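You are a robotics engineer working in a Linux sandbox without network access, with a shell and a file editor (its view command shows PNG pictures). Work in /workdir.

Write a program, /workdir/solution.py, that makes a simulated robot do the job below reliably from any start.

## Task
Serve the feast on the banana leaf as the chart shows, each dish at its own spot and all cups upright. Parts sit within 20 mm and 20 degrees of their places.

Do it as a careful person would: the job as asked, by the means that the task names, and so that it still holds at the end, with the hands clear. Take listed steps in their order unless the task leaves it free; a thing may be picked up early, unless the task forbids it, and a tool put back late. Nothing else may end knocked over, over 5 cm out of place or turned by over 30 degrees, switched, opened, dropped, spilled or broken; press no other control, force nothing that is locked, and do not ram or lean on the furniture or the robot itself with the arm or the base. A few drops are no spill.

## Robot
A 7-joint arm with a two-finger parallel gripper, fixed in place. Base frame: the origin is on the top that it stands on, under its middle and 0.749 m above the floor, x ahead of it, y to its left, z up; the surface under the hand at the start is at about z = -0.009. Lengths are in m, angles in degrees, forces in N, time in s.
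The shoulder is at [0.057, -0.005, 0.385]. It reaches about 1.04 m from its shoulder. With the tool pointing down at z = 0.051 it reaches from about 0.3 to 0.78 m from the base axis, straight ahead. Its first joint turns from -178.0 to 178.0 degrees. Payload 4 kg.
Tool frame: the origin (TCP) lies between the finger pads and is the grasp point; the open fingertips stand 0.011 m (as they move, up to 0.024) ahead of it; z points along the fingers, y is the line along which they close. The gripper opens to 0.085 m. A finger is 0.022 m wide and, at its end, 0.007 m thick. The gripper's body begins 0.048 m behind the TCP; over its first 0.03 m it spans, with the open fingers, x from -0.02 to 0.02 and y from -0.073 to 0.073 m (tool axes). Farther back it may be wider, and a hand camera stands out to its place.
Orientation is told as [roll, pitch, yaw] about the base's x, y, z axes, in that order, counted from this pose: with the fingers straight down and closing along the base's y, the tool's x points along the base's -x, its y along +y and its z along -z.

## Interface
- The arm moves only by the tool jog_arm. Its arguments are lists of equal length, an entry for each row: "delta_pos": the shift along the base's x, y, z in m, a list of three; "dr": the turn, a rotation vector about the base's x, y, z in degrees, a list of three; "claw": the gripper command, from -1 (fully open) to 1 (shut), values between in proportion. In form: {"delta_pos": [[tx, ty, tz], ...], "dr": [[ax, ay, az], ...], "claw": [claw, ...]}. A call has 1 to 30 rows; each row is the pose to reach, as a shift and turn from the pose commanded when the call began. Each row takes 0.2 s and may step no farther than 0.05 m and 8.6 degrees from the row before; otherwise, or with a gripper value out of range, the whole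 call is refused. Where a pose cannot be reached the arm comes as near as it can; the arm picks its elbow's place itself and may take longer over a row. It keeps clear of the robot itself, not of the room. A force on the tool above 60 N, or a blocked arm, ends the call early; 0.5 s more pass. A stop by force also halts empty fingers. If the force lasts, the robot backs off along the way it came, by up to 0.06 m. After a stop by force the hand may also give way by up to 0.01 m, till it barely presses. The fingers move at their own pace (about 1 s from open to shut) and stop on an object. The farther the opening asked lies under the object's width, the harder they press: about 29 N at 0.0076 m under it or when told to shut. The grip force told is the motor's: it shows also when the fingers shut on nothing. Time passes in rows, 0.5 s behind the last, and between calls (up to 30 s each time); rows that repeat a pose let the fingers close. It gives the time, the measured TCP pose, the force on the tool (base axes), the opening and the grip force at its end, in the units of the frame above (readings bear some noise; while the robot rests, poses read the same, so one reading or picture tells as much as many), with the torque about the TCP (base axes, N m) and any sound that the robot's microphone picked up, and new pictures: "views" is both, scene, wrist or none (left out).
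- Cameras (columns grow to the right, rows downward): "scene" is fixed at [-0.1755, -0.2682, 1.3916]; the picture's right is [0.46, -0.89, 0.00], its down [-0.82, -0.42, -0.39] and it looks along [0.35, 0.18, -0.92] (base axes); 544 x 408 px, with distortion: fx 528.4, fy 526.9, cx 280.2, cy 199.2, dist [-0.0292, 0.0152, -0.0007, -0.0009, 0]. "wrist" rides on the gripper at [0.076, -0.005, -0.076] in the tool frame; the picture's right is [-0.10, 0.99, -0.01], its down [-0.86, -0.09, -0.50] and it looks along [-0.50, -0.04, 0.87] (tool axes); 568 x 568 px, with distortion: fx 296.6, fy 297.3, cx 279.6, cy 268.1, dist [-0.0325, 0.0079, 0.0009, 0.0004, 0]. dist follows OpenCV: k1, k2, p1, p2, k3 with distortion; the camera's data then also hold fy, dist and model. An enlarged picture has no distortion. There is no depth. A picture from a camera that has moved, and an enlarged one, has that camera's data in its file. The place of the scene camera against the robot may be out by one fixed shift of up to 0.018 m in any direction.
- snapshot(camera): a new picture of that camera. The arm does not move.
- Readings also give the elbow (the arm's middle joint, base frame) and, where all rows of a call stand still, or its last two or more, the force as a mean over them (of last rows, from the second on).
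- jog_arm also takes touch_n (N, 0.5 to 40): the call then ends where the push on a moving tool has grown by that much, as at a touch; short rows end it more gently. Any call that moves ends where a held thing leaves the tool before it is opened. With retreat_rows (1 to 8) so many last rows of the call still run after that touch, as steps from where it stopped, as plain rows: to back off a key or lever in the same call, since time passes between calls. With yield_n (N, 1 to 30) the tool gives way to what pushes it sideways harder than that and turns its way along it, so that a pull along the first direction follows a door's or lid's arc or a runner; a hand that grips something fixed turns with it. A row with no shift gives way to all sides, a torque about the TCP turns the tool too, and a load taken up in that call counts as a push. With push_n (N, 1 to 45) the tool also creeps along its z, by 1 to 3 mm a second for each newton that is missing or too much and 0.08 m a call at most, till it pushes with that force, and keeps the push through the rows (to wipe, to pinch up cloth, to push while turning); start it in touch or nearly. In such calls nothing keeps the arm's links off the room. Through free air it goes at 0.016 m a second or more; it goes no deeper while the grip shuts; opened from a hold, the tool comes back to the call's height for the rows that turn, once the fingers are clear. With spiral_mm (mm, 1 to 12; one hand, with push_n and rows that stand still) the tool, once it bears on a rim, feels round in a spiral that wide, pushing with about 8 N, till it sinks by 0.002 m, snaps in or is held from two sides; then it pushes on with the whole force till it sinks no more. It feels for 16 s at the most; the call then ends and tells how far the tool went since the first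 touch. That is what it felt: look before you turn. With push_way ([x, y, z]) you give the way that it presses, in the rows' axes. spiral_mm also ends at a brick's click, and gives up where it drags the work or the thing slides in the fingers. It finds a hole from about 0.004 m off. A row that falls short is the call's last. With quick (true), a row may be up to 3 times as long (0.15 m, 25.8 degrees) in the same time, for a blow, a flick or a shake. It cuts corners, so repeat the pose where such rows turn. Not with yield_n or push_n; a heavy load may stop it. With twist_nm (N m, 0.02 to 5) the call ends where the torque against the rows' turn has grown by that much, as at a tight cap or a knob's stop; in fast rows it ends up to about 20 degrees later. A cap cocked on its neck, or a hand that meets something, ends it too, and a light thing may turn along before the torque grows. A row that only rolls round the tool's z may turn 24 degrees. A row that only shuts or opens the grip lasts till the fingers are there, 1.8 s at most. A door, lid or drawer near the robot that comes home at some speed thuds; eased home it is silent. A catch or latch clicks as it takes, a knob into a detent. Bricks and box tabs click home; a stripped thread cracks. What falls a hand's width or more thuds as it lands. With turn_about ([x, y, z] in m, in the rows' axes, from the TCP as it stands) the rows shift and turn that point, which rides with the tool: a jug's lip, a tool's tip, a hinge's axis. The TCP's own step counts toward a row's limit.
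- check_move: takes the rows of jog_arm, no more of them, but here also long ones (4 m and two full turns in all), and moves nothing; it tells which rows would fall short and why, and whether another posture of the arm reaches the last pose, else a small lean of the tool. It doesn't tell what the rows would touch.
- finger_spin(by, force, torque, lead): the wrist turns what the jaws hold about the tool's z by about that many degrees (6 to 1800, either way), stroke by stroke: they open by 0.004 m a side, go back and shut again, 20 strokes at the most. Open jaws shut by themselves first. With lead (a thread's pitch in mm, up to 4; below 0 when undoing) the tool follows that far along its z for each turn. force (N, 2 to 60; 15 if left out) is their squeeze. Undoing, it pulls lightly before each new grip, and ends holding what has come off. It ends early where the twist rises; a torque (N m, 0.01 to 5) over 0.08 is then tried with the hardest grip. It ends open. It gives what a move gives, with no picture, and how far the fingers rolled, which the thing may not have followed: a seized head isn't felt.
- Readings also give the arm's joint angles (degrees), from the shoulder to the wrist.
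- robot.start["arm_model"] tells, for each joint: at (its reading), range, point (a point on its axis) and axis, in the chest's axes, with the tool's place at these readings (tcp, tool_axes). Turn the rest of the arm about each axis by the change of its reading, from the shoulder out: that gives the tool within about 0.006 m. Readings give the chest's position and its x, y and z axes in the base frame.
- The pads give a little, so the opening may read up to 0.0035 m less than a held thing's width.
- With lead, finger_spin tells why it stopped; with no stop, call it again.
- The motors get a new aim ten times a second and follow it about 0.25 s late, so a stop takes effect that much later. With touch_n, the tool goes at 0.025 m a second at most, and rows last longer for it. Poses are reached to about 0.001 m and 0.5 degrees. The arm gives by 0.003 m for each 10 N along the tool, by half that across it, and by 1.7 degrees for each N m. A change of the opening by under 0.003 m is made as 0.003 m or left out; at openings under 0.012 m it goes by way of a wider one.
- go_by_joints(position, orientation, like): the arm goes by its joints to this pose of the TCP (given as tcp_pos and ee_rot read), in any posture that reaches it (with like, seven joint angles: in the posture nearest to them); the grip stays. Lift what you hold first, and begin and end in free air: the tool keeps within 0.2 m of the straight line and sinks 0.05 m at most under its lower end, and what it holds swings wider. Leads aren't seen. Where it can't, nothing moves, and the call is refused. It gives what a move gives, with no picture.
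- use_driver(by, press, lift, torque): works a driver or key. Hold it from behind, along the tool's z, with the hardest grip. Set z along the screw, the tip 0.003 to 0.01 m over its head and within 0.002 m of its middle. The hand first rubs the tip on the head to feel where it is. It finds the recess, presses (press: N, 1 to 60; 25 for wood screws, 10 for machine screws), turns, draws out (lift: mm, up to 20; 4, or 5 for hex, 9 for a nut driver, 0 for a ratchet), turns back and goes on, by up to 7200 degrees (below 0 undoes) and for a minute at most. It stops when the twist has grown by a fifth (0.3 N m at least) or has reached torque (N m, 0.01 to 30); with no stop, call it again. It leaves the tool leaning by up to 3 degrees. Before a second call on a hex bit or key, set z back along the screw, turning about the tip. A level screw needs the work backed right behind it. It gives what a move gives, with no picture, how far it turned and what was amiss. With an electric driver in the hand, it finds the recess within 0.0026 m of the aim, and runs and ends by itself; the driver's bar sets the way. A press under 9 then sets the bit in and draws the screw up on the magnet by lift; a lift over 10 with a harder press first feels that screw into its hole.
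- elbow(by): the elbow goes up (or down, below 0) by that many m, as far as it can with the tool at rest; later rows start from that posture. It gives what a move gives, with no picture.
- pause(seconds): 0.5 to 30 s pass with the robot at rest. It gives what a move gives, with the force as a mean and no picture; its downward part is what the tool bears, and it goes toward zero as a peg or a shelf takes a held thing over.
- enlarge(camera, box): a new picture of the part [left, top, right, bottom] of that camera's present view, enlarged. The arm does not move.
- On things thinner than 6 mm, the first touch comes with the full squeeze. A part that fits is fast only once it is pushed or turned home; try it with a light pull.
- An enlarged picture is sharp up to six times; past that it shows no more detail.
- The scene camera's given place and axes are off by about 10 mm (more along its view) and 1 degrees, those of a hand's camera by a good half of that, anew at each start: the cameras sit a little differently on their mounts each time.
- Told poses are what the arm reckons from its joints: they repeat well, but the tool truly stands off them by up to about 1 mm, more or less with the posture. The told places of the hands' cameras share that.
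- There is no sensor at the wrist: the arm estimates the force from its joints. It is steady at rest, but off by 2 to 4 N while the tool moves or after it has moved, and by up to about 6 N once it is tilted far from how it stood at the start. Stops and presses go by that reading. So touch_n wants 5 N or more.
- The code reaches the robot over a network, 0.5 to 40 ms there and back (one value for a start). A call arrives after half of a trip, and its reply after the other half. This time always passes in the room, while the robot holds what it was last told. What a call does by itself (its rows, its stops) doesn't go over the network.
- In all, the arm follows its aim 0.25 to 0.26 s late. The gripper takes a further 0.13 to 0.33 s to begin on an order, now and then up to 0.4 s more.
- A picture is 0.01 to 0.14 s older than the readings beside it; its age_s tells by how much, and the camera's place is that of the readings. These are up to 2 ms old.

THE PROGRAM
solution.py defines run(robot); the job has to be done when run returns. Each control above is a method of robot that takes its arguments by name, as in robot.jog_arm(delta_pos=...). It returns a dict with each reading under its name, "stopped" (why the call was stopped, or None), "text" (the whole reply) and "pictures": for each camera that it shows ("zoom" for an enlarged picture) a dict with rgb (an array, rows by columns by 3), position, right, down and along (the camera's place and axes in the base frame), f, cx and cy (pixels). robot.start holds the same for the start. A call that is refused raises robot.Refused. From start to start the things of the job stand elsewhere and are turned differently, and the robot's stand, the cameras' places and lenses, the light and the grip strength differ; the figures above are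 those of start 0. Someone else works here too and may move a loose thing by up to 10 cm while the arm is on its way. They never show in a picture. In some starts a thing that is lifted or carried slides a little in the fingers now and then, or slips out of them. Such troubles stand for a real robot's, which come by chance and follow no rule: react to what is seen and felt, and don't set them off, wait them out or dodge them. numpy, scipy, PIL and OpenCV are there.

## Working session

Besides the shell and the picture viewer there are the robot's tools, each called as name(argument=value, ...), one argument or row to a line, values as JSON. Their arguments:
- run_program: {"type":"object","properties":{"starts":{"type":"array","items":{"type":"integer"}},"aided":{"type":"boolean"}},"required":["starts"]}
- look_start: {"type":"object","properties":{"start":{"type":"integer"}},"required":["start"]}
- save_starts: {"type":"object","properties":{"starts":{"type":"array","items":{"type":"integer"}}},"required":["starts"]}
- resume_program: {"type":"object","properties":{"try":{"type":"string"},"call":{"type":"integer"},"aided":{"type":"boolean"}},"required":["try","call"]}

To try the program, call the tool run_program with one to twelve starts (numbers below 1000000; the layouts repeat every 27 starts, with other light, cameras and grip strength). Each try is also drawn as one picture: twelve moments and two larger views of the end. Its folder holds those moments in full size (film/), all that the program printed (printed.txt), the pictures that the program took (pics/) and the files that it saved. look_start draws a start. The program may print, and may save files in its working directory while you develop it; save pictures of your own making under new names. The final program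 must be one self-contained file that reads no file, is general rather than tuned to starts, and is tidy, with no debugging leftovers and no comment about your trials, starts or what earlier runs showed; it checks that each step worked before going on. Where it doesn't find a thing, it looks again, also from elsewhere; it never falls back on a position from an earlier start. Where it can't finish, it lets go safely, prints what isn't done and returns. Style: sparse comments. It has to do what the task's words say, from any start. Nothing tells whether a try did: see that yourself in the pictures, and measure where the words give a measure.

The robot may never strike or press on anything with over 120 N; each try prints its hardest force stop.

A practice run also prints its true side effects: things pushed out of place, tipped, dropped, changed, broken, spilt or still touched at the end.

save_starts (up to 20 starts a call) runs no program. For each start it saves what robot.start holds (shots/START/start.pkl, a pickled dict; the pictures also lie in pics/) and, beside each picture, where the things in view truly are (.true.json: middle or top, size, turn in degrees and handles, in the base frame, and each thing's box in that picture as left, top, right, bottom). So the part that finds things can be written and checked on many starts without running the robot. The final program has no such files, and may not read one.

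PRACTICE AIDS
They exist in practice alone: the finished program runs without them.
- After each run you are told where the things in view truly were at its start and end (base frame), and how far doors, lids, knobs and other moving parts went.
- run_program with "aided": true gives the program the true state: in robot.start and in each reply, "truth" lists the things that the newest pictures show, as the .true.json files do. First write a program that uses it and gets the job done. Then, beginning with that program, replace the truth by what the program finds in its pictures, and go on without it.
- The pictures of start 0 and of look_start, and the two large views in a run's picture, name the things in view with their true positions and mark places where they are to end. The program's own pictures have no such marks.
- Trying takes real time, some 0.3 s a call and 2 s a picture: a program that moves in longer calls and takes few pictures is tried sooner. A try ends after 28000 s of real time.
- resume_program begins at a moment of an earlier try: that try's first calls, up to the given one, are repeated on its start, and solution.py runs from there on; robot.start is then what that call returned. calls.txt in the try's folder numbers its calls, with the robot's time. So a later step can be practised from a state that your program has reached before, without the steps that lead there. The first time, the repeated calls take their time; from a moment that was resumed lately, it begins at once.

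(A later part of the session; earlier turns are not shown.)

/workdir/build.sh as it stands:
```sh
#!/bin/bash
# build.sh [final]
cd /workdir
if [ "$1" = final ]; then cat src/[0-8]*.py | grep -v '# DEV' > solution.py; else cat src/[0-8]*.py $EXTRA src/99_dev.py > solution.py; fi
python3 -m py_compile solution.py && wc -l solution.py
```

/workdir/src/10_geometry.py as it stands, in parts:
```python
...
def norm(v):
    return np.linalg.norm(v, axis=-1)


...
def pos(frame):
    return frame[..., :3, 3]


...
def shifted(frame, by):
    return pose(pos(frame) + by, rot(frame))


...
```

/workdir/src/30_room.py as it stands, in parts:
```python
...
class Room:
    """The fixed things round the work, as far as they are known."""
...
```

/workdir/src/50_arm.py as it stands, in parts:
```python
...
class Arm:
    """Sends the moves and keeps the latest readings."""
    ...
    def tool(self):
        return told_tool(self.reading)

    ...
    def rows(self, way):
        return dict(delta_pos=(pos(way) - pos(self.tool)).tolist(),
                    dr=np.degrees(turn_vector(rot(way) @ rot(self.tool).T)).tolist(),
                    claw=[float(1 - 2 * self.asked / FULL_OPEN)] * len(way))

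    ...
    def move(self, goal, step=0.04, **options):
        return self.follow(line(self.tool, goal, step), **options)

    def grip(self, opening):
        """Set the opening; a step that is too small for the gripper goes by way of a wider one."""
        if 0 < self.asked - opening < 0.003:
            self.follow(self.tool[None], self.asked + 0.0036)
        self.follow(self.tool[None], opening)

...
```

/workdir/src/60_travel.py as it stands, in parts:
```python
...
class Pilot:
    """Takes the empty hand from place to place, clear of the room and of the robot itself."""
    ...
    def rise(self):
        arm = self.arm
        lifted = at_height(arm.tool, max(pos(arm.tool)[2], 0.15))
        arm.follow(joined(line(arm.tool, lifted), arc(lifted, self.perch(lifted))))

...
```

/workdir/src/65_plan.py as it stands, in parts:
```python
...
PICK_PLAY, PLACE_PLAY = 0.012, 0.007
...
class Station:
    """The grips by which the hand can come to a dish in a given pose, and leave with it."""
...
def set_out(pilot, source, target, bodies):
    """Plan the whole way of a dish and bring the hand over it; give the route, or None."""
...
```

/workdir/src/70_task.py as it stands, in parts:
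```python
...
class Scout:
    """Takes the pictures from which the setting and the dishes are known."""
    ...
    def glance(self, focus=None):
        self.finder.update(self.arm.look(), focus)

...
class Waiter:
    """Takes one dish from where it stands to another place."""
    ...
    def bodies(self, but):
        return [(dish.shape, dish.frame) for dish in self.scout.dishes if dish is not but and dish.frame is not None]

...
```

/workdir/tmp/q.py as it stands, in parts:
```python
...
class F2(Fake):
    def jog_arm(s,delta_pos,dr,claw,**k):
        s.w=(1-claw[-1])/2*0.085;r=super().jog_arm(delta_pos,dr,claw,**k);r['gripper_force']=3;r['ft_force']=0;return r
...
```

```bash
cd /workdir && cat > tmp/x6.py <<'E'


def run(robot):
    import pickle
    scout = Scout(Pilot(Arm(robot), Room())); arm, pilot = scout.arm, scout.pilot; waiter = Waiter(scout)
    rng = np.random.default_rng(int(robot.start['pictures']['wrist']['f'] * 1000))
    rd = lambda: (round(arm.opening * 1000, 1), arm.squeeze, 'S' if arm.reading['stopped'] else '')
    def pause(s=0.5): arm.reading = robot.pause(seconds=s); return rd()
    out = []
    for dish in scout.dishes:
        if dish.lost or not dish.shape.is_soft: continue
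        st = Station(pilot, dish.shape, dish.frame, PICK_PLAY)
        route = set_out(pilot, st, st, waiter.bodies(dish))
        if route is None: continue
        scout.glance(dish)
        if dish.lost: continue
        mend = dish.frame @ np.linalg.inv(st.frame)
        start, hover = mend @ st.tool[route.take], mend @ st.hover(route.take)
        if arm.move(hover) and arm.move(start, 0.005, touch_n=8):
            under = 0.0018 if dish.name == 'fritter' else rng.uniform(0.005, 0.0095) + 0.0015 * (dish.name == 'pappadam')
            arm.grip(dish.shape.width + 0.003); arm.grip(dish.shape.width - under)
            R = [rd(), pause(), pause()]
            arm.move(shifted(start, 0.02 * Z), 0.012); R += [rd(), pause(3)]
            arm.reading = robot.jog_arm(**arm.rows(arm.tool[None]), views='wrist')
            t = min(arm.reading['truth'], key=lambda t: norm(np.array(t['centre']) - pos(dish.frame)))
            arm.move(start, 0.004); R += [rd()]
            arm.grip(st.opening); arm.grip(dish.shape.width - under); R += [rd(), pause()]
            print(dish.name, t['name'][-6:], 'tilt %d nom %.1f ask %.1f' % (np.degrees(st.tilt[route.take]), dish.shape.width * 1000, arm.asked * 1000), ' '.join('%s/%s%s' % r for r in R), 'up %.0f' % (1000 * (t['centre'][2] - pos(dish.frame)[2])))
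        arm.grip(st.opening); arm.move(hover)
    pilot.rise()
E
EXTRA=tmp/x6.py ./build.sh
```

```text
1787 solution.py
```

run_program(
  starts=[216,218,219,220,221,226],
  aided=true,
)

```text
start 216: the program ran to its end; ended at 291 s after 132 calls; force stops 0; side effects: none; picture: runs/025_start216/film.png
truly, at the start (base frame, m): thoran cup middle [0.362, -0.402, 0.018], turned -25.0 degrees; curd relish cup middle [0.334, 0.279, 0.018], turned 165.0 degrees; beetroot relish cup middle [0.418, 0.195, 0.018], turned 64.0 degrees; avial cup middle [0.307, 0.215, 0.018], turned 159.0 degrees; fried bean cup middle [0.262, -0.225, 0.02], turned 45.0 degrees; pumpkin curry cup middle [0.561, -0.325, 0.018], turned 74.0 degrees; ginger pickle cup middle [0.446, -0.408, 0.015], turned 33.0 degrees; mango pickle cup middle [0.335, -0.301, 0.015], turned -33.0 degrees; lime pickle cup middle [0.194, 0.327, 0.015], turned 23.0 degrees; jaggery payasam tumbler middle [0.482, 0.395, 0.031], turned -11.0 degrees; milk payasam tumbler middle [0.473, -0.502, 0.031], turned -56.0 degrees; red rice mound middle [0.359, 0.076, 0.023], turned 17.0 degrees; red rice mound middle [0.459, 0.268, 0.021], turned 72.0 degrees; small pappadam middle [0.237, -0.491, 0.012], turned 124.0 degrees; rice fritter middle [0.455, 0.081, 0.019], turned 75.0 degrees; jaggery banana chunk middle [0.357, 0.137, 0.014], turned -22.0 degrees
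truly, at the end (base frame, m): thoran cup middle [0.362, -0.402, 0.018], turned -25.0 degrees; curd relish cup middle [0.334, 0.279, 0.018], turned 165.0 degrees; beetroot relish cup middle [0.418, 0.195, 0.018], turned 64.0 degrees; avial cup middle [0.307, 0.215, 0.018], turned 159.0 degrees; fried bean cup middle [0.262, -0.225, 0.019], turned 45.0 degrees; pumpkin curry cup middle [0.561, -0.325, 0.018], turned 74.0 degrees; ginger pickle cup middle [0.446, -0.408, 0.015], turned 33.0 degrees; mango pickle cup middle [0.335, -0.301, 0.015], turned -33.0 degrees; lime pickle cup middle [0.194, 0.327, 0.015], turned 23.0 degrees; jaggery payasam tumbler middle [0.482, 0.395, 0.031], turned -11.0 degrees; milk payasam tumbler middle [0.473, -0.502, 0.031], turned -56.0 degrees; red rice mound middle [0.358, 0.075, 0.023], turned 16.0 degrees; red rice mound middle [0.46, 0.267, 0.021], turned 72.0 degrees; small pappadam middle [0.237, -0.491, 0.012], turned 124.0 degrees; rice fritter middle [0.454, 0.08, 0.019], turned 75.0 degrees; jaggery banana chunk middle [0.356, 0.136, 0.014], turned -22.0 degrees
rice  mound tilt 0 nom 56.3 ask 46.9 49.6/12.1 49.6/11.3 49.6/11.7 49.6/11.5 49.6/11.4 49.6/11.2 49.3/10.6 49.3/10.8 up 20
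rice  mound tilt 0 nom 56.3 ask 47.8 50.5/11.6 50.5/12.0 50.5/11.8 50.5/11.4 50.5/11.2 50.5/12.1 49.9/12.5 49.9/12.3 up 18
pappadam ppadam tilt 0 nom 58.2 ask 48.3 53.9/25.6 53.9/26.0 53.9/26.5 53.9/25.7 53.9/26.0 53.9/26.0 53.9/25.9 53.9/26.7 up 17
fritter ritter tilt 0 nom 40.1 ask 38.3 38.3/0.8 38.3/0.2 38.3/0.6 38.3/0.1 38.3/0.0 38.3/0.5 38.3/0.1 38.3/0.4 up 20
banana le cup tilt 0 nom 27.0 ask 19.2 22.3/13.7 22.3/13.4 22.3/13.5 22.3/13.5 22.3/13.8 22.3/13.7 22.3/12.8 22.3/13.5 up -2

start 218: the program ran to its end; ended at 280 s after 129 calls; force stops 0; side effects: none; picture: runs/025_start218/film.png
truly, at the start (base frame, m): thoran cup middle [0.521, -0.171, 0.017], turned 115.0 degrees; curd relish cup middle [0.303, 0.339, 0.019], turned -13.0 degrees; beetroot relish cup middle [0.522, 0.1, 0.019], turned -87.0 degrees; avial cup middle [0.054, 0.313, 0.017], turned -25.0 degrees; pumpkin curry cup middle [0.7, 0.038, 0.017], turned 59.0 degrees; ginger pickle cup middle [-0.056, 0.324, 0.015], turned 18.0 degrees; mango pickle cup middle [0.585, -0.072, 0.015], turned 110.0 degrees; lime pickle cup middle [-0.005, 0.36, 0.015], turned 61.0 degrees; jaggery payasam tumbler middle [0.182, 0.406, 0.03], turned 5.0 degrees; milk payasam tumbler middle [0.423, 0.065, 0.031], turned 156.0 degrees; red rice mound middle [0.169, 0.472, 0.021], turned 43.0 degrees; red rice mound middle [0.326, 0.209, 0.023], turned -132.0 degrees; small pappadam middle [0.141, 0.343, 0.012], turned -18.0 degrees; rice fritter middle [0.433, -0.033, 0.017], turned -165.0 degrees; jaggery banana chunk middle [0.112, 0.429, 0.012], turned -171.0 degrees; small banana middle [0.536, 0.001, 0.016], turned -142.0 degrees
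truly, at the end (base frame, m): thoran cup middle [0.521, -0.171, 0.017], turned 115.0 degrees; curd relish cup middle [0.303, 0.339, 0.019], turned -13.0 degrees; beetroot relish cup middle [0.522, 0.1, 0.019], turned -87.0 degrees; avial cup middle [0.054, 0.313, 0.017], turned -25.0 degrees; fried bean cup middle [0.36, -0.154, 0.017], turned 161.0 degrees; pumpkin curry cup middle [0.7, 0.038, 0.017], turned 59.0 degrees; ginger pickle cup middle [-0.056, 0.324, 0.015], turned 18.0 degrees; mango pickle cup middle [0.585, -0.072, 0.015], turned 110.0 degrees; lime pickle cup middle [-0.005, 0.36, 0.015], turned 61.0 degrees; jaggery payasam tumbler middle [0.182, 0.406, 0.03], turned 5.0 degrees; milk payasam tumbler middle [0.423, 0.065, 0.031], turned 156.0 degrees; red rice mound middle [0.169, 0.473, 0.021], turned 45.0 degrees; red rice mound middle [0.326, 0.21, 0.023], turned -132.0 degrees; small pappadam middle [0.14, 0.343, 0.012], turned -18.0 degrees; rice fritter middle [0.433, -0.033, 0.017], turned -164.0 degrees; jaggery banana chunk middle [0.112, 0.429, 0.012], turned -171.0 degrees
rice  mound tilt 0 nom 53.1 ask 46.7 49.6/6.1 49.6/5.8 49.6/6.0 49.6/5.7 49.6/5.7 49.6/5.4 49.6/6.1 49.6/6.6 up 20
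rice  mound tilt 0 nom 53.1 ask 44.0 48.0/9.5 48.0/9.4 48.0/9.0 48.0/9.3 48.0/9.3 48.0/9.2 47.5/8.5 47.5/8.9 up 20
pappadam ppadam tilt 0 nom 54.9 ask 46.3 50.8/10.6 50.8/10.5 50.8/10.2 50.8/10.4 50.8/10.6 50.8/9.8 50.8/9.8 50.8/9.7 up 19
fritter ritter tilt 0 nom 37.8 ask 36.0 36.0/1.2 36.0/0.1 36.0/0.5 36.0/0.0 36.0/0.4 36.0/0.8 36.4/0.1 36.0/0.7 up 22
banana banana tilt 0 nom 25.5 ask 17.0 22.3/16.6 22.3/16.5 22.3/17.3 22.3/17.5 22.3/16.8 22.3/16.6 22.3/14.9 22.3/15.2 up 20

start 219: the program ran to its end; ended at 272 s after 127 calls; force stops 0; side effects: none; picture: runs/025_start219/film.png
truly, at the start (base frame, m): thoran cup middle [0.306, 0.252, 0.023], turned 100.0 degrees; curd relish cup middle [0.182, -0.232, 0.023], turned 128.0 degrees; beetroot relish cup middle [0.385, 0.182, 0.023], turned -103.0 degrees; avial cup middle [0.456, -0.488, 0.023], turned 154.0 degrees; fried bean cup middle [0.542, -0.312, 0.023], turned 17.0 degrees; pumpkin curry cup middle [0.384, 0.259, 0.023], turned 102.0 degrees; ginger pickle cup middle [0.202, 0.234, 0.02], turned -171.0 degrees; mango pickle cup middle [0.33, -0.246, 0.022], turned 52.0 degrees; lime pickle cup middle [0.29, 0.343, 0.02], turned 85.0 degrees; jaggery payasam tumbler middle [0.438, 0.046, 0.038], turned -137.0 degrees; milk payasam tumbler middle [0.332, -0.502, 0.036], turned -153.0 degrees; red rice mound middle [0.446, 0.331, 0.027], turned -47.0 degrees; red rice mound middle [0.3, 0.183, 0.027], turned -173.0 degrees; small pappadam middle [0.315, -0.4, 0.017], turned 35.0 degrees; rice fritter middle [0.418, -0.389, 0.022], turned 123.0 degrees; jaggery banana chunk middle [0.443, 0.244, 0.017], turned -153.0 degrees
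truly, at the end (base frame, m): thoran cup middle [0.306, 0.252, 0.023], turned 100.0 degrees; curd relish cup middle [0.182, -0.232, 0.023], turned 128.0 degrees; beetroot relish cup middle [0.385, 0.182, 0.023], turned -103.0 degrees; avial cup middle [0.456, -0.488, 0.023], turned 154.0 degrees; fried bean cup middle [0.542, -0.312, 0.023], turned 17.0 degrees; pumpkin curry cup middle [0.384, 0.259, 0.023], turned 102.0 degrees; ginger pickle cup middle [0.202, 0.234, 0.02], turned -171.0 degrees; mango pickle cup middle [0.33, -0.246, 0.022], turned 52.0 degrees; lime pickle cup middle [0.29, 0.343, 0.02], turned 85.0 degrees; jaggery payasam tumbler middle [0.438, 0.046, 0.038], turned -137.0 degrees; milk payasam tumbler middle [0.332, -0.502, 0.036], turned -153.0 degrees; red rice mound middle [0.447, 0.33, 0.027], turned -48.0 degrees; red rice mound middle [0.301, 0.183, 0.027], turned -174.0 degrees; small pappadam middle [0.315, -0.4, 0.017], turned 35.0 degrees; rice fritter middle [0.419, -0.39, 0.022], turned 122.0 degrees; jaggery banana chunk middle [0.443, 0.244, 0.017], turned -153.0 degrees
rice  mound tilt 0 nom 58.0 ask 48.6 52.9/15.4 52.9/15.8 52.9/15.8 52.9/16.1 52.9/16.2 52.9/16.1 52.9/15.6 52.9/16.0 up 19
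rice  mound tilt 0 nom 58.0 ask 51.8 54.0/7.2 54.4/8.2 54.4/7.9 54.0/7.9 54.0/7.8 54.0/7.3 54.0/8.3 54.0/8.1 up 20
pappadam ppadam tilt 0 nom 60.0 ask 51.3 55.9/13.7 55.9/13.5 55.9/13.7 55.5/13.4 55.5/13.3 55.9/13.6 55.9/12.8 55.9/13.7 up 18
fritter ritter tilt 0 nom 41.3 ask 39.5 39.6/0.4 39.6/0.6 39.6/0.7 39.6/1.0 39.6/0.1 39.6/0.7 40.0/0.6 39.6/0.8 up 19
banana le cup tilt 0 nom 27.8 ask 19.0 24.1/19.3 24.1/19.1 24.1/18.8 24.1/18.9 24.1/18.9 24.1/19.2 24.1/17.3 24.1/18.1 up -2

start 220: the program ran to its end; ended at 296 s after 133 calls; force stops 0; side effects: none; picture: runs/025_start220/film.png
truly, at the start (base frame, m): thoran cup middle [0.189, 0.482, 0.022], turned 174.0 degrees; curd relish cup middle [0.357, -0.064, 0.022], turned -45.0 degrees; beetroot relish cup middle [0.048, 0.484, 0.022], turned 137.0 degrees; avial cup middle [0.28, -0.017, 0.022], turned -164.0 degrees; fried bean cup middle [0.517, -0.081, 0.022], turned -20.0 degrees; pumpkin curry cup middle [0.103, 0.406, 0.022], turned -171.0 degrees; ginger pickle cup middle [0.46, -0.007, 0.02], turned -162.0 degrees; mango pickle cup middle [0.593, 0.021, 0.02], turned -123.0 degrees; lime pickle cup middle [0.031, 0.389, 0.02], turned -23.0 degrees; jaggery payasam tumbler middle [0.14, 0.299, 0.036], turned -146.0 degrees; milk payasam tumbler middle [0.513, -0.214, 0.035], turned 57.0 degrees; red rice mound middle [0.241, 0.149, 0.028], turned 141.0 degrees; red rice mound middle [0.057, 0.326, 0.026], turned -143.0 degrees; small pappadam middle [0.618, 0.145, 0.017], turned -114.0 degrees; rice fritter middle [-0.054, 0.336, 0.021], turned 55.0 degrees; jaggery banana chunk middle [0.194, 0.328, 0.019], turned -144.0 degrees
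truly, at the end (base frame, m): thoran cup middle [0.189, 0.482, 0.022], turned 174.0 degrees; curd relish cup middle [0.357, -0.064, 0.022], turned -45.0 degrees; beetroot relish cup middle [0.048, 0.484, 0.022], turned 137.0 degrees; avial cup middle [0.28, -0.017, 0.022], turned -164.0 degrees; fried bean cup middle [0.517, -0.081, 0.022], turned -20.0 degrees; pumpkin curry cup middle [0.103, 0.406, 0.022], turned -171.0 degrees; ginger pickle cup middle [0.46, -0.007, 0.02], turned -162.0 degrees; mango pickle cup middle [0.593, 0.021, 0.02], turned -123.0 degrees; lime pickle cup middle [0.031, 0.389, 0.02], turned -23.0 degrees; jaggery payasam tumbler middle [0.14, 0.299, 0.036], turned -146.0 degrees; milk payasam tumbler middle [0.513, -0.214, 0.035], turned 57.0 degrees; red rice mound middle [0.241, 0.15, 0.028], turned 141.0 degrees; red rice mound middle [0.057, 0.326, 0.026], turned -143.0 degrees; small pappadam middle [0.618, 0.145, 0.017], turned -114.0 degrees; rice fritter middle [-0.053, 0.337, 0.021], turned 55.0 degrees; jaggery banana chunk middle [0.194, 0.328, 0.019], turned -144.0 degrees
rice  mound tilt 14 nom 52.4 ask 46.1 49.2/9.9 49.2/9.8 49.2/9.9 49.2/9.8 49.2/10.2 49.2/10.0 49.2/10.0 49.2/10.3 up 21
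rice  mound tilt 0 nom 52.4 ask 47.1 50.0/7.2 50.0/7.2 50.0/7.3 49.6/7.3 49.6/7.2 50.0/7.6 50.0/7.4 50.0/7.4 up 20
pappadam ppadam tilt 0 nom 54.2 ask 46.2 50.0/13.9 50.0/13.8 50.0/13.8 50.0/13.0 50.0/13.8 50.0/13.4 49.2/9.1 49.2/8.9 up 18
fritter ritter tilt 14 nom 37.3 ask 35.5 35.6/0.9S 36.0/1.5 36.0/1.0 36.0/1.2 36.0/0.9 36.0/1.2 36.4/0.7 36.4/1.0 up 20
banana ppadam tilt 0 nom 25.2 ask 18.8 23.2/20.6 23.2/20.3 23.2/20.0 23.2/20.8 23.2/20.7 23.2/20.8 23.2/21.3 23.2/21.6 up -5

start 221: the program ran to its end; ended at 288 s after 139 calls; force stops 0; side effects: none; picture: runs/025_start221/film.png
truly, at the start (base frame, m): thoran cup middle [0.123, 0.365, 0.023], turned -103.0 degrees; curd relish cup middle [0.241, 0.421, 0.023], turned -167.0 degrees; beetroot relish cup middle [0.277, -0.076, 0.021], turned -34.0 degrees; avial cup middle [0.153, 0.56, 0.021], turned 1.0 degrees; fried bean cup middle [0.037, 0.458, 0.021], turned 80.0 degrees; pumpkin curry cup middle [0.57, 0.148, 0.021], turned 4.0 degrees; ginger pickle cup middle [-0.042, 0.373, 0.018], turned -119.0 degrees; mango pickle cup middle [0.364, 0.03, 0.02], turned 0.0 degrees; lime pickle cup middle [0.592, -0.02, 0.018], turned 117.0 degrees; jaggery payasam tumbler middle [0.218, 0.318, 0.037], turned 15.0 degrees; milk payasam tumbler middle [0.433, 0.13, 0.037], turned 77.0 degrees; red rice mound middle [0.08, 0.522, 0.025], turned -176.0 degrees; red rice mound middle [0.476, -0.08, 0.025], turned -152.0 degrees; small pappadam middle [0.439, -0.203, 0.016], turned -157.0 degrees; rice fritter middle [-0.084, 0.397, 0.02], turned 60.0 degrees; jaggery banana chunk middle [0.006, 0.538, 0.015], turned 161.0 degrees
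truly, at the end (base frame, m): thoran cup middle [0.123, 0.365, 0.023], turned -103.0 degrees; curd relish cup middle [0.241, 0.421, 0.023], turned -167.0 degrees; beetroot relish cup middle [0.277, -0.076, 0.021], turned -34.0 degrees; avial cup middle [0.153, 0.56, 0.021], turned 1.0 degrees; fried bean cup middle [0.037, 0.458, 0.021], turned 80.0 degrees; pumpkin curry cup middle [0.57, 0.148, 0.021], turned 4.0 degrees; ginger pickle cup middle [-0.042, 0.373, 0.018], turned -119.0 degrees; mango pickle cup middle [0.364, 0.03, 0.02], turned 0.0 degrees; lime pickle cup middle [0.592, -0.02, 0.018], turned 117.0 degrees; jaggery payasam tumbler middle [0.218, 0.318, 0.037], turned 15.0 degrees; milk payasam tumbler middle [0.433, 0.13, 0.037], turned 77.0 degrees; red rice mound middle [0.079, 0.523, 0.025], turned -177.0 degrees; red rice mound middle [0.478, -0.08, 0.025], turned -153.0 degrees; small pappadam middle [0.438, -0.202, 0.016], turned -157.0 degrees; rice fritter middle [-0.085, 0.398, 0.02], turned 60.0 degrees; jaggery banana chunk middle [0.006, 0.538, 0.015], turned 161.0 degrees
rice  mound tilt 0 nom 58.2 ask 50.1 54.4/14.0 54.4/14.5 54.4/14.5 54.4/14.1 54.4/14.6 54.4/14.6 54.4/13.9 54.4/13.7 up 19
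rice  mound tilt 0 nom 58.2 ask 49.9 53.6/12.4 53.6/12.9 53.6/13.0 55.2/10.7 53.6/12.2 53.6/12.5 53.1/13.0 53.1/13.3 up 18
pappadam ppadam tilt 0 nom 60.2 ask 52.6 56.5/11.1 56.5/11.4 56.5/10.4 56.5/10.6 56.5/10.4 56.5/10.6 56.5/9.7 56.5/10.7 up 18
fritter ritter tilt 14 nom 41.4 ask 39.6 39.7/1.0 39.7/0.9 39.7/1.3 39.7/0.7 39.7/0.1 39.7/0.7 39.9/0.9 39.7/0.2 up 19
banana umbler tilt 0 nom 28.0 ask 22.1 26.9/16.9 26.9/17.3 26.9/16.9 26.9/17.2 26.9/16.9 26.9/17.1 26.9/18.7 26.9/18.6 up 17

start 226: the program ran to its end; ended at 268 s after 126 calls; force stops 0; side effects: none; picture: runs/025_start226/film.png
truly, at the start (base frame, m): thoran cup middle [0.336, 0.298, 0.018], turned 5.0 degrees; curd relish cup middle [0.427, 0.294, 0.018], turned 175.0 degrees; beetroot relish cup middle [0.262, 0.345, 0.017], turned 33.0 degrees; avial cup middle [0.389, 0.43, 0.017], turned -90.0 degrees; fried bean cup middle [0.553, -0.213, 0.017], turned -37.0 degrees; pumpkin curry cup middle [0.199, -0.144, 0.017], turned -57.0 degrees; ginger pickle cup middle [0.465, -0.33, 0.014], turned 47.0 degrees; mango pickle cup middle [0.363, 0.476, 0.014], turned -164.0 degrees; lime pickle cup middle [0.257, 0.455, 0.014], turned 107.0 degrees; jaggery payasam tumbler middle [0.416, 0.48, 0.029], turned -45.0 degrees; milk payasam tumbler middle [0.266, -0.046, 0.03], turned 151.0 degrees; red rice mound middle [0.339, -0.269, 0.02], turned 165.0 degrees; red rice mound middle [0.534, 0.451, 0.02], turned -169.0 degrees; rice fritter middle [0.317, -0.175, 0.016], turned 159.0 degrees; jaggery banana chunk middle [0.499, 0.328, 0.011], turned -25.0 degrees; jaggery banana chunk middle [0.235, -0.31, 0.011], turned -67.0 degrees
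truly, at the end (base frame, m): thoran cup middle [0.336, 0.298, 0.018], turned 5.0 degrees; curd relish cup middle [0.427, 0.294, 0.018], turned 175.0 degrees; beetroot relish cup middle [0.262, 0.345, 0.017], turned 33.0 degrees; avial cup middle [0.389, 0.43, 0.017], turned -90.0 degrees; fried bean cup middle [0.553, -0.213, 0.017], turned -37.0 degrees; pumpkin curry cup middle [0.199, -0.144, 0.017], turned -57.0 degrees; ginger pickle cup middle [0.465, -0.33, 0.014], turned 47.0 degrees; mango pickle cup middle [0.363, 0.476, 0.014], turned -164.0 degrees; lime pickle cup middle [0.257, 0.455, 0.014], turned 107.0 degrees; jaggery payasam tumbler middle [0.416, 0.48, 0.029], turned -45.0 degrees; milk payasam tumbler middle [0.266, -0.046, 0.03], turned 151.0 degrees; red rice mound middle [0.338, -0.269, 0.02], turned 165.0 degrees; red rice mound middle [0.533, 0.452, 0.02], turned -169.0 degrees; small pappadam middle [0.175, -0.323, 0.011], turned 135.0 degrees; rice fritter middle [0.316, -0.175, 0.016], turned 159.0 degrees; jaggery banana chunk middle [0.499, 0.328, 0.011], turned -25.0 degrees
rice  mound tilt 0 nom 51.8 ask 42.3 46.0/25.0 46.0/25.3 46.0/25.4 46.0/25.3 46.0/25.0 46.0/25.2 46.0/26.0 46.0/26.1 up 20
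rice  mound tilt 0 nom 51.8 ask 45.4 47.6/8.7 47.6/9.6 47.6/9.8 47.6/9.7 47.6/9.1 47.6/10.4 47.3/12.3S 47.3/10.3 up 20
pappadam ppadam tilt 0 nom 53.5 ask 45.1 47.3/13.9 47.3/13.8 47.3/13.6 47.3/14.3 47.3/13.8 47.3/14.2 47.6/9.9 47.6/11.3 up 19
fritter ritter tilt 0 nom 36.8 ask 35.0 35.6/0.2 35.6/0.4 35.6/0.7 35.6/0.6 35.6/0.2 35.6/0.8 35.6/0.1 35.6/0.4 up 21
banana ritter tilt 0 nom 24.9 ask 16.1 19.5/24.9 19.5/25.3 19.5/25.1 19.5/25.2 19.5/25.1 19.5/24.7 19.5/20.8 19.5/20.8 up 1
```

```bash
cd /workdir && grep -h -E "held (banana|rice|pappadam|fritter|chunk)" runs/019_*/dev.txt runs/013_*/dev.txt | cut -c1-80 | sort -k4,4 -s | head -60; grep -h -E "down" runs/019_*/dev.txt | head -40
```

```text
[139 270s] held banana 0.027 0.0261 0.0264 2.0
[397 843s] held banana 0.0255 0.0235 0.0244 1.6
[57 139s] held banana 0.0279 0.0266 0.0266 1.8
[144 279s] held banana 0.027 0.0192 0.0191 17.3
[419 912s] held banana 0.0278 0.0252 0.0263 4.8
[47 132s] held chunk 0.02 0.015 0.0191 22.9
[241 503s] held chunk 0.02 0.015 0.0191 24.1
[261 607s] held chunk 0.0188 0.0138 0.0184 12.7
[366 784s] held chunk 0.0188 0.0138 0.0184 13.0
[166 402s] held chunk 0.0206 0.0156 0.0204 18.0
[260 565s] held chunk 0.0206 0.0156 0.0204 17.5
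[51 143s] held chunk 0.0199 0.0186 0.0191 30.0
[66 166s] held chunk 0.0199 0.0186 0.02 4.2
[89 216s] held chunk 0.0186 0.0173 0.0184 3.9
[102 232s] held chunk 0.0186 0.0173 0.0184 4.4
[85 196s] held fritter 0.0401 0.0378 0.0368 2.2
[323 715s] held fritter 0.0377 0.034 0.0329 15.4
[356 763s] held fritter 0.0377 0.0354 0.0449 1.5
[219 501s] held fritter 0.0413 0.039 0.0381 7.6
[250 541s] held fritter 0.0413 0.0383 0.0374 2.6
[98 216s] held fritter 0.04 0.0335 0.0345 3.7
[339 647s] held pappadam 0.0582 0.0559 0.0563 1.3
[453 935s] held pappadam 0.0548 0.0532 0.0536 1.8
[343 684s] held pappadam 0.0601 0.0574 0.0581 1.3
[120 239s] held rice 0.0563 0.0526 0.0528 1.3
[270 543s] held rice 0.0563 0.0536 0.0536 1.6
[313 608s] held rice 0.0563 0.054 0.0528 6.3
[90 202s] held rice 0.053 0.0497 0.0504 1.5
[430 897s] held rice 0.053 0.0504 0.0508 1.5
[287 606s] held rice 0.0581 0.0558 0.0562 1.2
[312 642s] held rice 0.0581 0.0561 0.0562 1.3
[121 250s] held rice 0.0562 0.051 0.0516 4.6
[55 151s] held rice 0.0524 0.0485 0.05 3.3
[49 138s] down False [-0.0004 -0.     -0.0003] [1.2, 0.9, 0.2] 23.5
[60 159s] down False [-0.0001  0.      0.0001] [0.1, 2.8, 1.6] 19.7
[87 202s] down True [0.0003 0.0003 0.0002] [1.1, 0.8, 2.1] 1.8
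[122 244s] down False [0.0005 0.0001 0.0001] [0.9, 1.3, 1.6] 1.5
[141 281s] down False [ 0.0004 -0.0003 -0.0001] [1.7, 1.3, 2.9] 1.7
[152 306s] down False [ 0.0005 -0.0007 -0.0004] [1.0, 0.1, 0.5] 17.4
[163 334s] down True [0.0004 0.     0.0003] [0.8, 1.7, 2.0] 22.2
[174 359s] down True [-0.0006 -0.0005 -0.0001] [0.0, 1.4, 0.7] 19.8
[187 392s] down False [0.     0.0004 0.0005] [0.0, 0.8, -0.3] 18.8
[198 416s] down False [-0.0001  0.0001 -0.0001] [0.5, -0.1, 0.3] 22.4
[210 441s] down False [-0.0001 -0.0008  0.0003] [0.1, 2.3, -0.1] 17.3
[221 466s] down False [ 0.0007 -0.0002 -0.0002] [0.8, 1.2, 0.9] 20.1
[232 488s] down False [ 0.0012 -0.0011 -0.    ] [0.9, 1.0, 3.6] 20.3
[243 513s] down False [ 0.0001 -0.0005  0.0001] [1.2, 0.2, 1.2] 24.2
[315 619s] down True [-0.0001  0.0001  0.0004] [1.5, 0.8, -0.1] 4.8
[342 659s] down False [ 0.0002 -0.0001  0.0005] [0.7, 0.2, 1.3] 1.0
[354 690s] down False [-0.0004  0.0001 -0.0002] [0.9, 1.2, -0.4] 17.9
[365 716s] down True [ 0.0002 -0.0006  0.0002] [-0.3, 0.8, 1.1] 22.7
[49 139s] down False [-0.     -0.0005  0.0001] [0.0, 1.3, 0.9] 17.8
[59 161s] down True [-0.0001 -0.0006  0.0006] [-1.4, 0.6, 2.8] 18.4
[92 207s] down False [ 0.0001  0.0008 -0.0001] [-0.8, -0.3, 2.1] 1.7
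[103 228s] down False [-0.0002 -0.0008  0.0001] [-0.2, 1.1, 0.0] 17.2
[115 256s] down False [0.0005 0.0005 0.0004] [-1.1, -0.4, 2.7] 17.5
[126 280s] down True [ 0.0007 -0.0003 -0.    ] [0.7, 1.7, 1.5] 18.5
[137 308s] down True [0.0003 0.0003 0.0015] [-0.9, 0.8, 2.2] 18.1
[149 334s] down True [0.0001 0.0002 0.0015] [-1.2, 0.3, 1.5] 17.5
[247 581s] down False [0.0007 0.0003 0.0001] [-0.8, -0.2, 1.1] 18.2
[263 616s] down False [ 0.0001 -0.      0.0005] [1.1, 0.8, 2.4] 12.4
[279 651s] down True [-0.0003  0.0001  0.0011] [-1.0, -0.1, 2.3] 17.5
[290 674s] down False [-0.0003  0.0001 -0.    ] [0.0, 1.1, 2.2] 17.3
[358 770s] down False [-0.     -0.0006  0.0005] [-0.7, 1.2, 1.9] 0.7
[369 799s] down False [ 0.0004 -0.0004 -0.0003] [-0.3, 1.6, 1.7] 12.7
[400 855s] down False [-0.0001  0.      0.0001] [0.4, 0.2, 2.0] 1.5
[432 907s] down False [-0.0002 -0.      0.0004] [0.9, 2.5, 1.6] 1.9
[455 941s] down False [ 0.0004  0.0007 -0.0001] [0.6, 0.9, 2.9] 1.9
[466 964s] down True [-0.0004 -0.0002 -0.0001] [-0.2, 0.9, 2.2] 18.3
[59 150s] down False [0.0005 0.0002 0.0002] [0.1, -0.8, 0.6] 1.9
[69 175s] down False [ 0.0001 -0.0001 -0.0006] [0.2, -0.6, 0.5] 17.1
[79 201s] down False [ 0.0003 -0.0003 -0.0005] [2.2, 0.2, 1.1] 17.1
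[89 226s] down True [ 0.0002 -0.0008  0.0009] [-0.4, 0.1, 1.6] 17.2
```

```bash
cd /workdir && cat src/20_camera.py | sed -n 1,110p; sed -n 130,236p src/30_room.py
```

```text
# ---------------------------------------------------------------- pictures

def lookup(image, pixels):
    flat = np.ascontiguousarray(pixels, np.float32).reshape(-1, 2)
    rows = np.pad(flat, ((0, 512 - len(flat) % 512), (0, 0))).reshape(-1, 512, 2)
    values = cv2.remap(image, rows, None, cv2.INTER_LINEAR, borderMode=cv2.BORDER_REPLICATE)
    return values.reshape((-1,) + image.shape[2:])[:len(flat)].reshape(pixels.shape[:-1] + image.shape[2:])


def disc(radius):
    return cv2.getStructuringElement(cv2.MORPH_ELLIPSE, (2 * radius + 1,) * 2)


def greenness(tone):
    return tone[..., 1] - np.maximum(tone[..., 0], tone[..., 2])


def is_green(tone):
    return greenness(tone) > 0.2


def told_tool(reading):
    return pose(reading['tcp_pos'], Rotation.from_euler('xyz', reading['ee_rot'], True).as_matrix() @ TOLD_ZERO)


def edge_field(tone):
    """Edge directions as vectors of twice their angle; sharp edges give about 1 at any contrast."""
    dx, dy = (cv2.Sobel(tone, cv2.CV_32F, *order, scale=1 / 8) for order in ((1, 0), (0, 1)))
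    dx, dy = (d - 0.4 * d.mean(-1, keepdims=True) for d in (dx, dy))
    xx, yy, xy = dot(dx, dx), dot(dy, dy), dot(dx, dy)
    level = 2 * cv2.GaussianBlur(xx + yy, (0, 0), 2.5) + 10 * np.median((xx + yy)[::4, ::4]) + 3e-4
    return np.stack([xx - yy, 2 * xy], -1) / level[..., None]


class View:
    """A picture of the hand's camera, with the place from which it was taken."""

    def __init__(self, reading, calibration):
        picture = reading['pictures']['wrist']
        self.rgb = picture['rgb']
        self.focal = np.array([picture['f'], picture.get('fy', picture['f'])])
        self.middle = np.array([picture['cx'], picture['cy']]) - 0.5
        self.lens = np.array(picture.get('dist', np.zeros(5)), float)
        axes = np.c_[picture['right'], picture['down'], picture['along']]
        self.told = pose(picture['position'], turn(turn_vector(axes)))
        self.angles = np.radians(reading['joint angles'])
        self.frame = calibration.cameras([self])[0]
        self.tool = calibration.error(self.angles) @ told_tool(reading)
        self.clear = np.pad(np.ones(np.subtract(self.rgb.shape[:2], 6), np.float32), 3)
        for corners in hand_parts(reading['gripper_width']):
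            if corners[0, 2] > -0.065:
                self.cover(apply(self.tool, corners), 6 if calibration.values.any() else 18)

    @cached_property
    def tone(self):
        """Logarithm of the colours, so that differences do not depend on the light."""
        return np.log(cv2.GaussianBlur(self.rgb.astype(np.float32), (0, 0), 0.6) + 12)

    @cached_property
    def edges(self):
        return edge_field(self.tone) * self.clear[..., None]

    @property
    def eye(self):
        return pos(self.frame)

    def cover(self, points, margin):
        hull = cv2.convexHull(self.project(points).round().astype(np.int32))
        cv2.fillConvexPoly(self.clear, hull, 0)
        cv2.polylines(self.clear, [hull], True, 0, 2 * margin)

    def project(self, points):
        local = (points - self.eye) @ rot(self.frame)
        depth = np.maximum(local[..., 2], 0.05 * norm(local))
        x, y = local[..., 0] / depth, local[..., 1] / depth
        k1, k2, p1, p2, k3 = self.lens
        r2 = np.minimum(x * x + y * y, 3)
        gain = 1 + r2 * (k1 + r2 * (k2 + r2 * k3)) + 2 * p1 * y + 2 * p2 * x
        return np.stack([x * gain + p2 * r2, y * gain + p1 * r2], -1) * self.focal + self.middle

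    def local_rays(self, pixels):
        bent = ((pixels - self.middle) / self.focal).reshape(-1, 1, 2)
        flat = cv2.undistortPoints(bent, np.eye(3), self.lens)[:, 0]
        return unit(np.c_[flat, np.ones(len(flat))])

    def sees(self, points):
        return lookup(self.clear, self.project(points)) > 0.99

    def sample(self, points):
        """The tone at these points, and whether they are in sight."""
        pixels = self.project(points)
        return lookup(self.tone, pixels), lookup(self.clear, pixels) > 0.99

    @cached_property
    def features(self):
        """Rays and descriptors of key points, and whether each lies amid green."""
        sift = cv2.SIFT_create(900, contrastThreshold=0.02, enable_precise_upscale=True)
        keys, codes = sift.detectAndCompute(cv2.cvtColor(self.rgb, cv2.COLOR_RGB2GRAY),
                                            self.clear.astype(np.uint8))
        if len(keys) < 2:
            return None
        pixels = np.array([key.pt for key in keys])
        green = cv2.blur(is_green(self.tone).astype(np.float32), (61, 61))
        return self.local_rays(pixels), codes, lookup(green, pixels) > 0.25


class Matches:
    """Key points that were found again in a second view."""

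    def __init__(self, views):
            if core.any():
                icons.append(Icon(pose(np.r_[cells.mean(0), 0], about(Z, pointing(cells))),
                                  step * np.sqrt(len(cells) / np.pi), np.linalg.cond(cells - cells.mean(0)),
                                  np.median(tone[core], 0)))
        return white, (hull[:, 0] - middle) * step, icons


@dataclass
class Icon:
    frame: np.ndarray
    radius: float
    slimness: float
    tone: np.ndarray


def pointing(cells):
    """The way of a long patch that has its bulge on the right, or of a square patch's sides."""
    spots = (cells - cells.mean(0)) @ (1, 1j)
    stretch = np.mean(spots ** 2)
    if abs(stretch) < 0.4 * np.mean(abs(spots) ** 2):
        return np.angle(-np.mean(spots ** 4)) / 4
    angle = np.angle(stretch) / 2
    spots = spots * np.exp(-1j * angle)
    return angle + np.pi * (np.mean(spots.real ** 2 * spots.imag) < 0)


def fit_leaf(views, outline, middle, angle, scale):
    """Lay the drawn outline on the real leaf's edge; give the leaf's frame and scale."""
    def placed(x):
        return x[:3] + x[4] * points @ about(Z, x[3]).T

    def misfit(x):
        edge = eyes + rays * ((x[2] - eyes[:, 2]) / rays[:, 2])[:, None]
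        return dot(edge - placed(x)[which], outward[which]) / 0.001

    points, normals = (np.pad(part, ((0, 0), (0, 1))) for part in round_hull(outline, 120, outline))
    x = np.r_[middle, angle, scale]
    for reach in (0.03, 0.015, 0.008, 0.006):
        outward, offsets, found = normals @ about(Z, x[3]).T, np.linspace(-reach, reach, 41), []
        probes = placed(x)[:, None] + offsets[:, None] * outward[:, None]
        for view in views:
            tone, seen = view.sample(probes)
            drop = greenness(tone)[:, :-6] - greenness(tone)[:, 6:]
            found += [(k, view.eye, probes[k, drop[k].argmax() + 3] - view.eye)
                      for k in np.flatnonzero(seen.all(1) & is_green(tone[:, 0]) & (drop.max(1) > 0.1))]
        if len(found) < 60:
            raise Trouble('the edge of the leaf is not in sight')
        which, eyes, rays = map(np.array, zip(*found))
        x = least_squares(misfit, x, loss='cauchy', f_scale=reach / 0.006).x
    return pose(x[:3], about(Z, x[3])), x[4]


class Room:
    """The fixed things round the work, as far as they are known."""

    def __init__(self):
        self.chart = self.leaf = None
        self.level = 0.02

    def measure(self, views, outline):
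        """Find the leaf, and the board's edges where the wood's warm colour ends."""
        middle, length = self.chart.leaf_guess(views)
        self.leaf, self.scale = fit_leaf(views, outline, middle, bearing(self.chart.right), length / LEAF_LENGTH)
        self.level = pos(self.leaf)[2]
        self.outline = (outline * self.scale).astype(np.float32)
        self.board = []
        for angle, first, span in ((np.pi, 0.25, 0.13), (0, 0.25, 0.13), (-np.pi / 2, 0.14, 0.4)):
            sheet = Sheet(self.leaf @ pose(-LEAF_THICK * Z, about(Z, angle)),
                          (first, -span), (first + 0.3, span), 0.002)
            warmth = np.median(sheet.blend(views) @ (1, 0, -1), 0)
            self.board.append(first + sheet.step * (np.argmax(warmth[:-2] - warmth[2:]) + 1))

    def on_leaf(self, points):
        return (points - pos(self.leaf)) @ rot(self.leaf)

    def off_board(self, points):
        """How far the points lie out beyond the board's edge."""
        u, v, _ = np.moveaxis(self.on_leaf(points), -1, 0)
        left, right, near = self.board
        return outside(-u - left, u - right, -v - near)

    def ground(self, point):
        if cv2.pointPolygonTest(self.outline, self.on_leaf(point)[:2].tolist(), False) > 0:
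            return self.level
        return self.level - LEAF_THICK - BOARD_THICK * (self.off_board(point) > 0)

    def ground_clearance(self, points):
        over = points[..., 2] - self.level
        return np.minimum(outside(over, self.off_board(points) - 0.003), over + LEAF_THICK + BOARD_THICK)

    def clearance(self, points):
        """Distance to the chart and to the wall behind it."""
        if not self.chart:
            return points[..., 2] - 0.1
        return np.minimum(self.chart.clearance(points), 0.17 - self.chart.behind_foot(points))

    def stray(self, points):
        """How far the points are out beyond the ends of the work, where a wall may stand."""
        if not self.chart:
            return 0 * points[..., 0]
        return np.maximum(0, abs((points - self.chart.middle) @ self.chart.right) - 0.52)

    def hides(self, eye, points):
        ray = points + np.linspace(0, 0.9, 25)[:, None, None] ** 1.5 * (eye - points)
        return np.minimum(self.chart.clearance(ray), body_clearance(ray)).min(0) < 0
```

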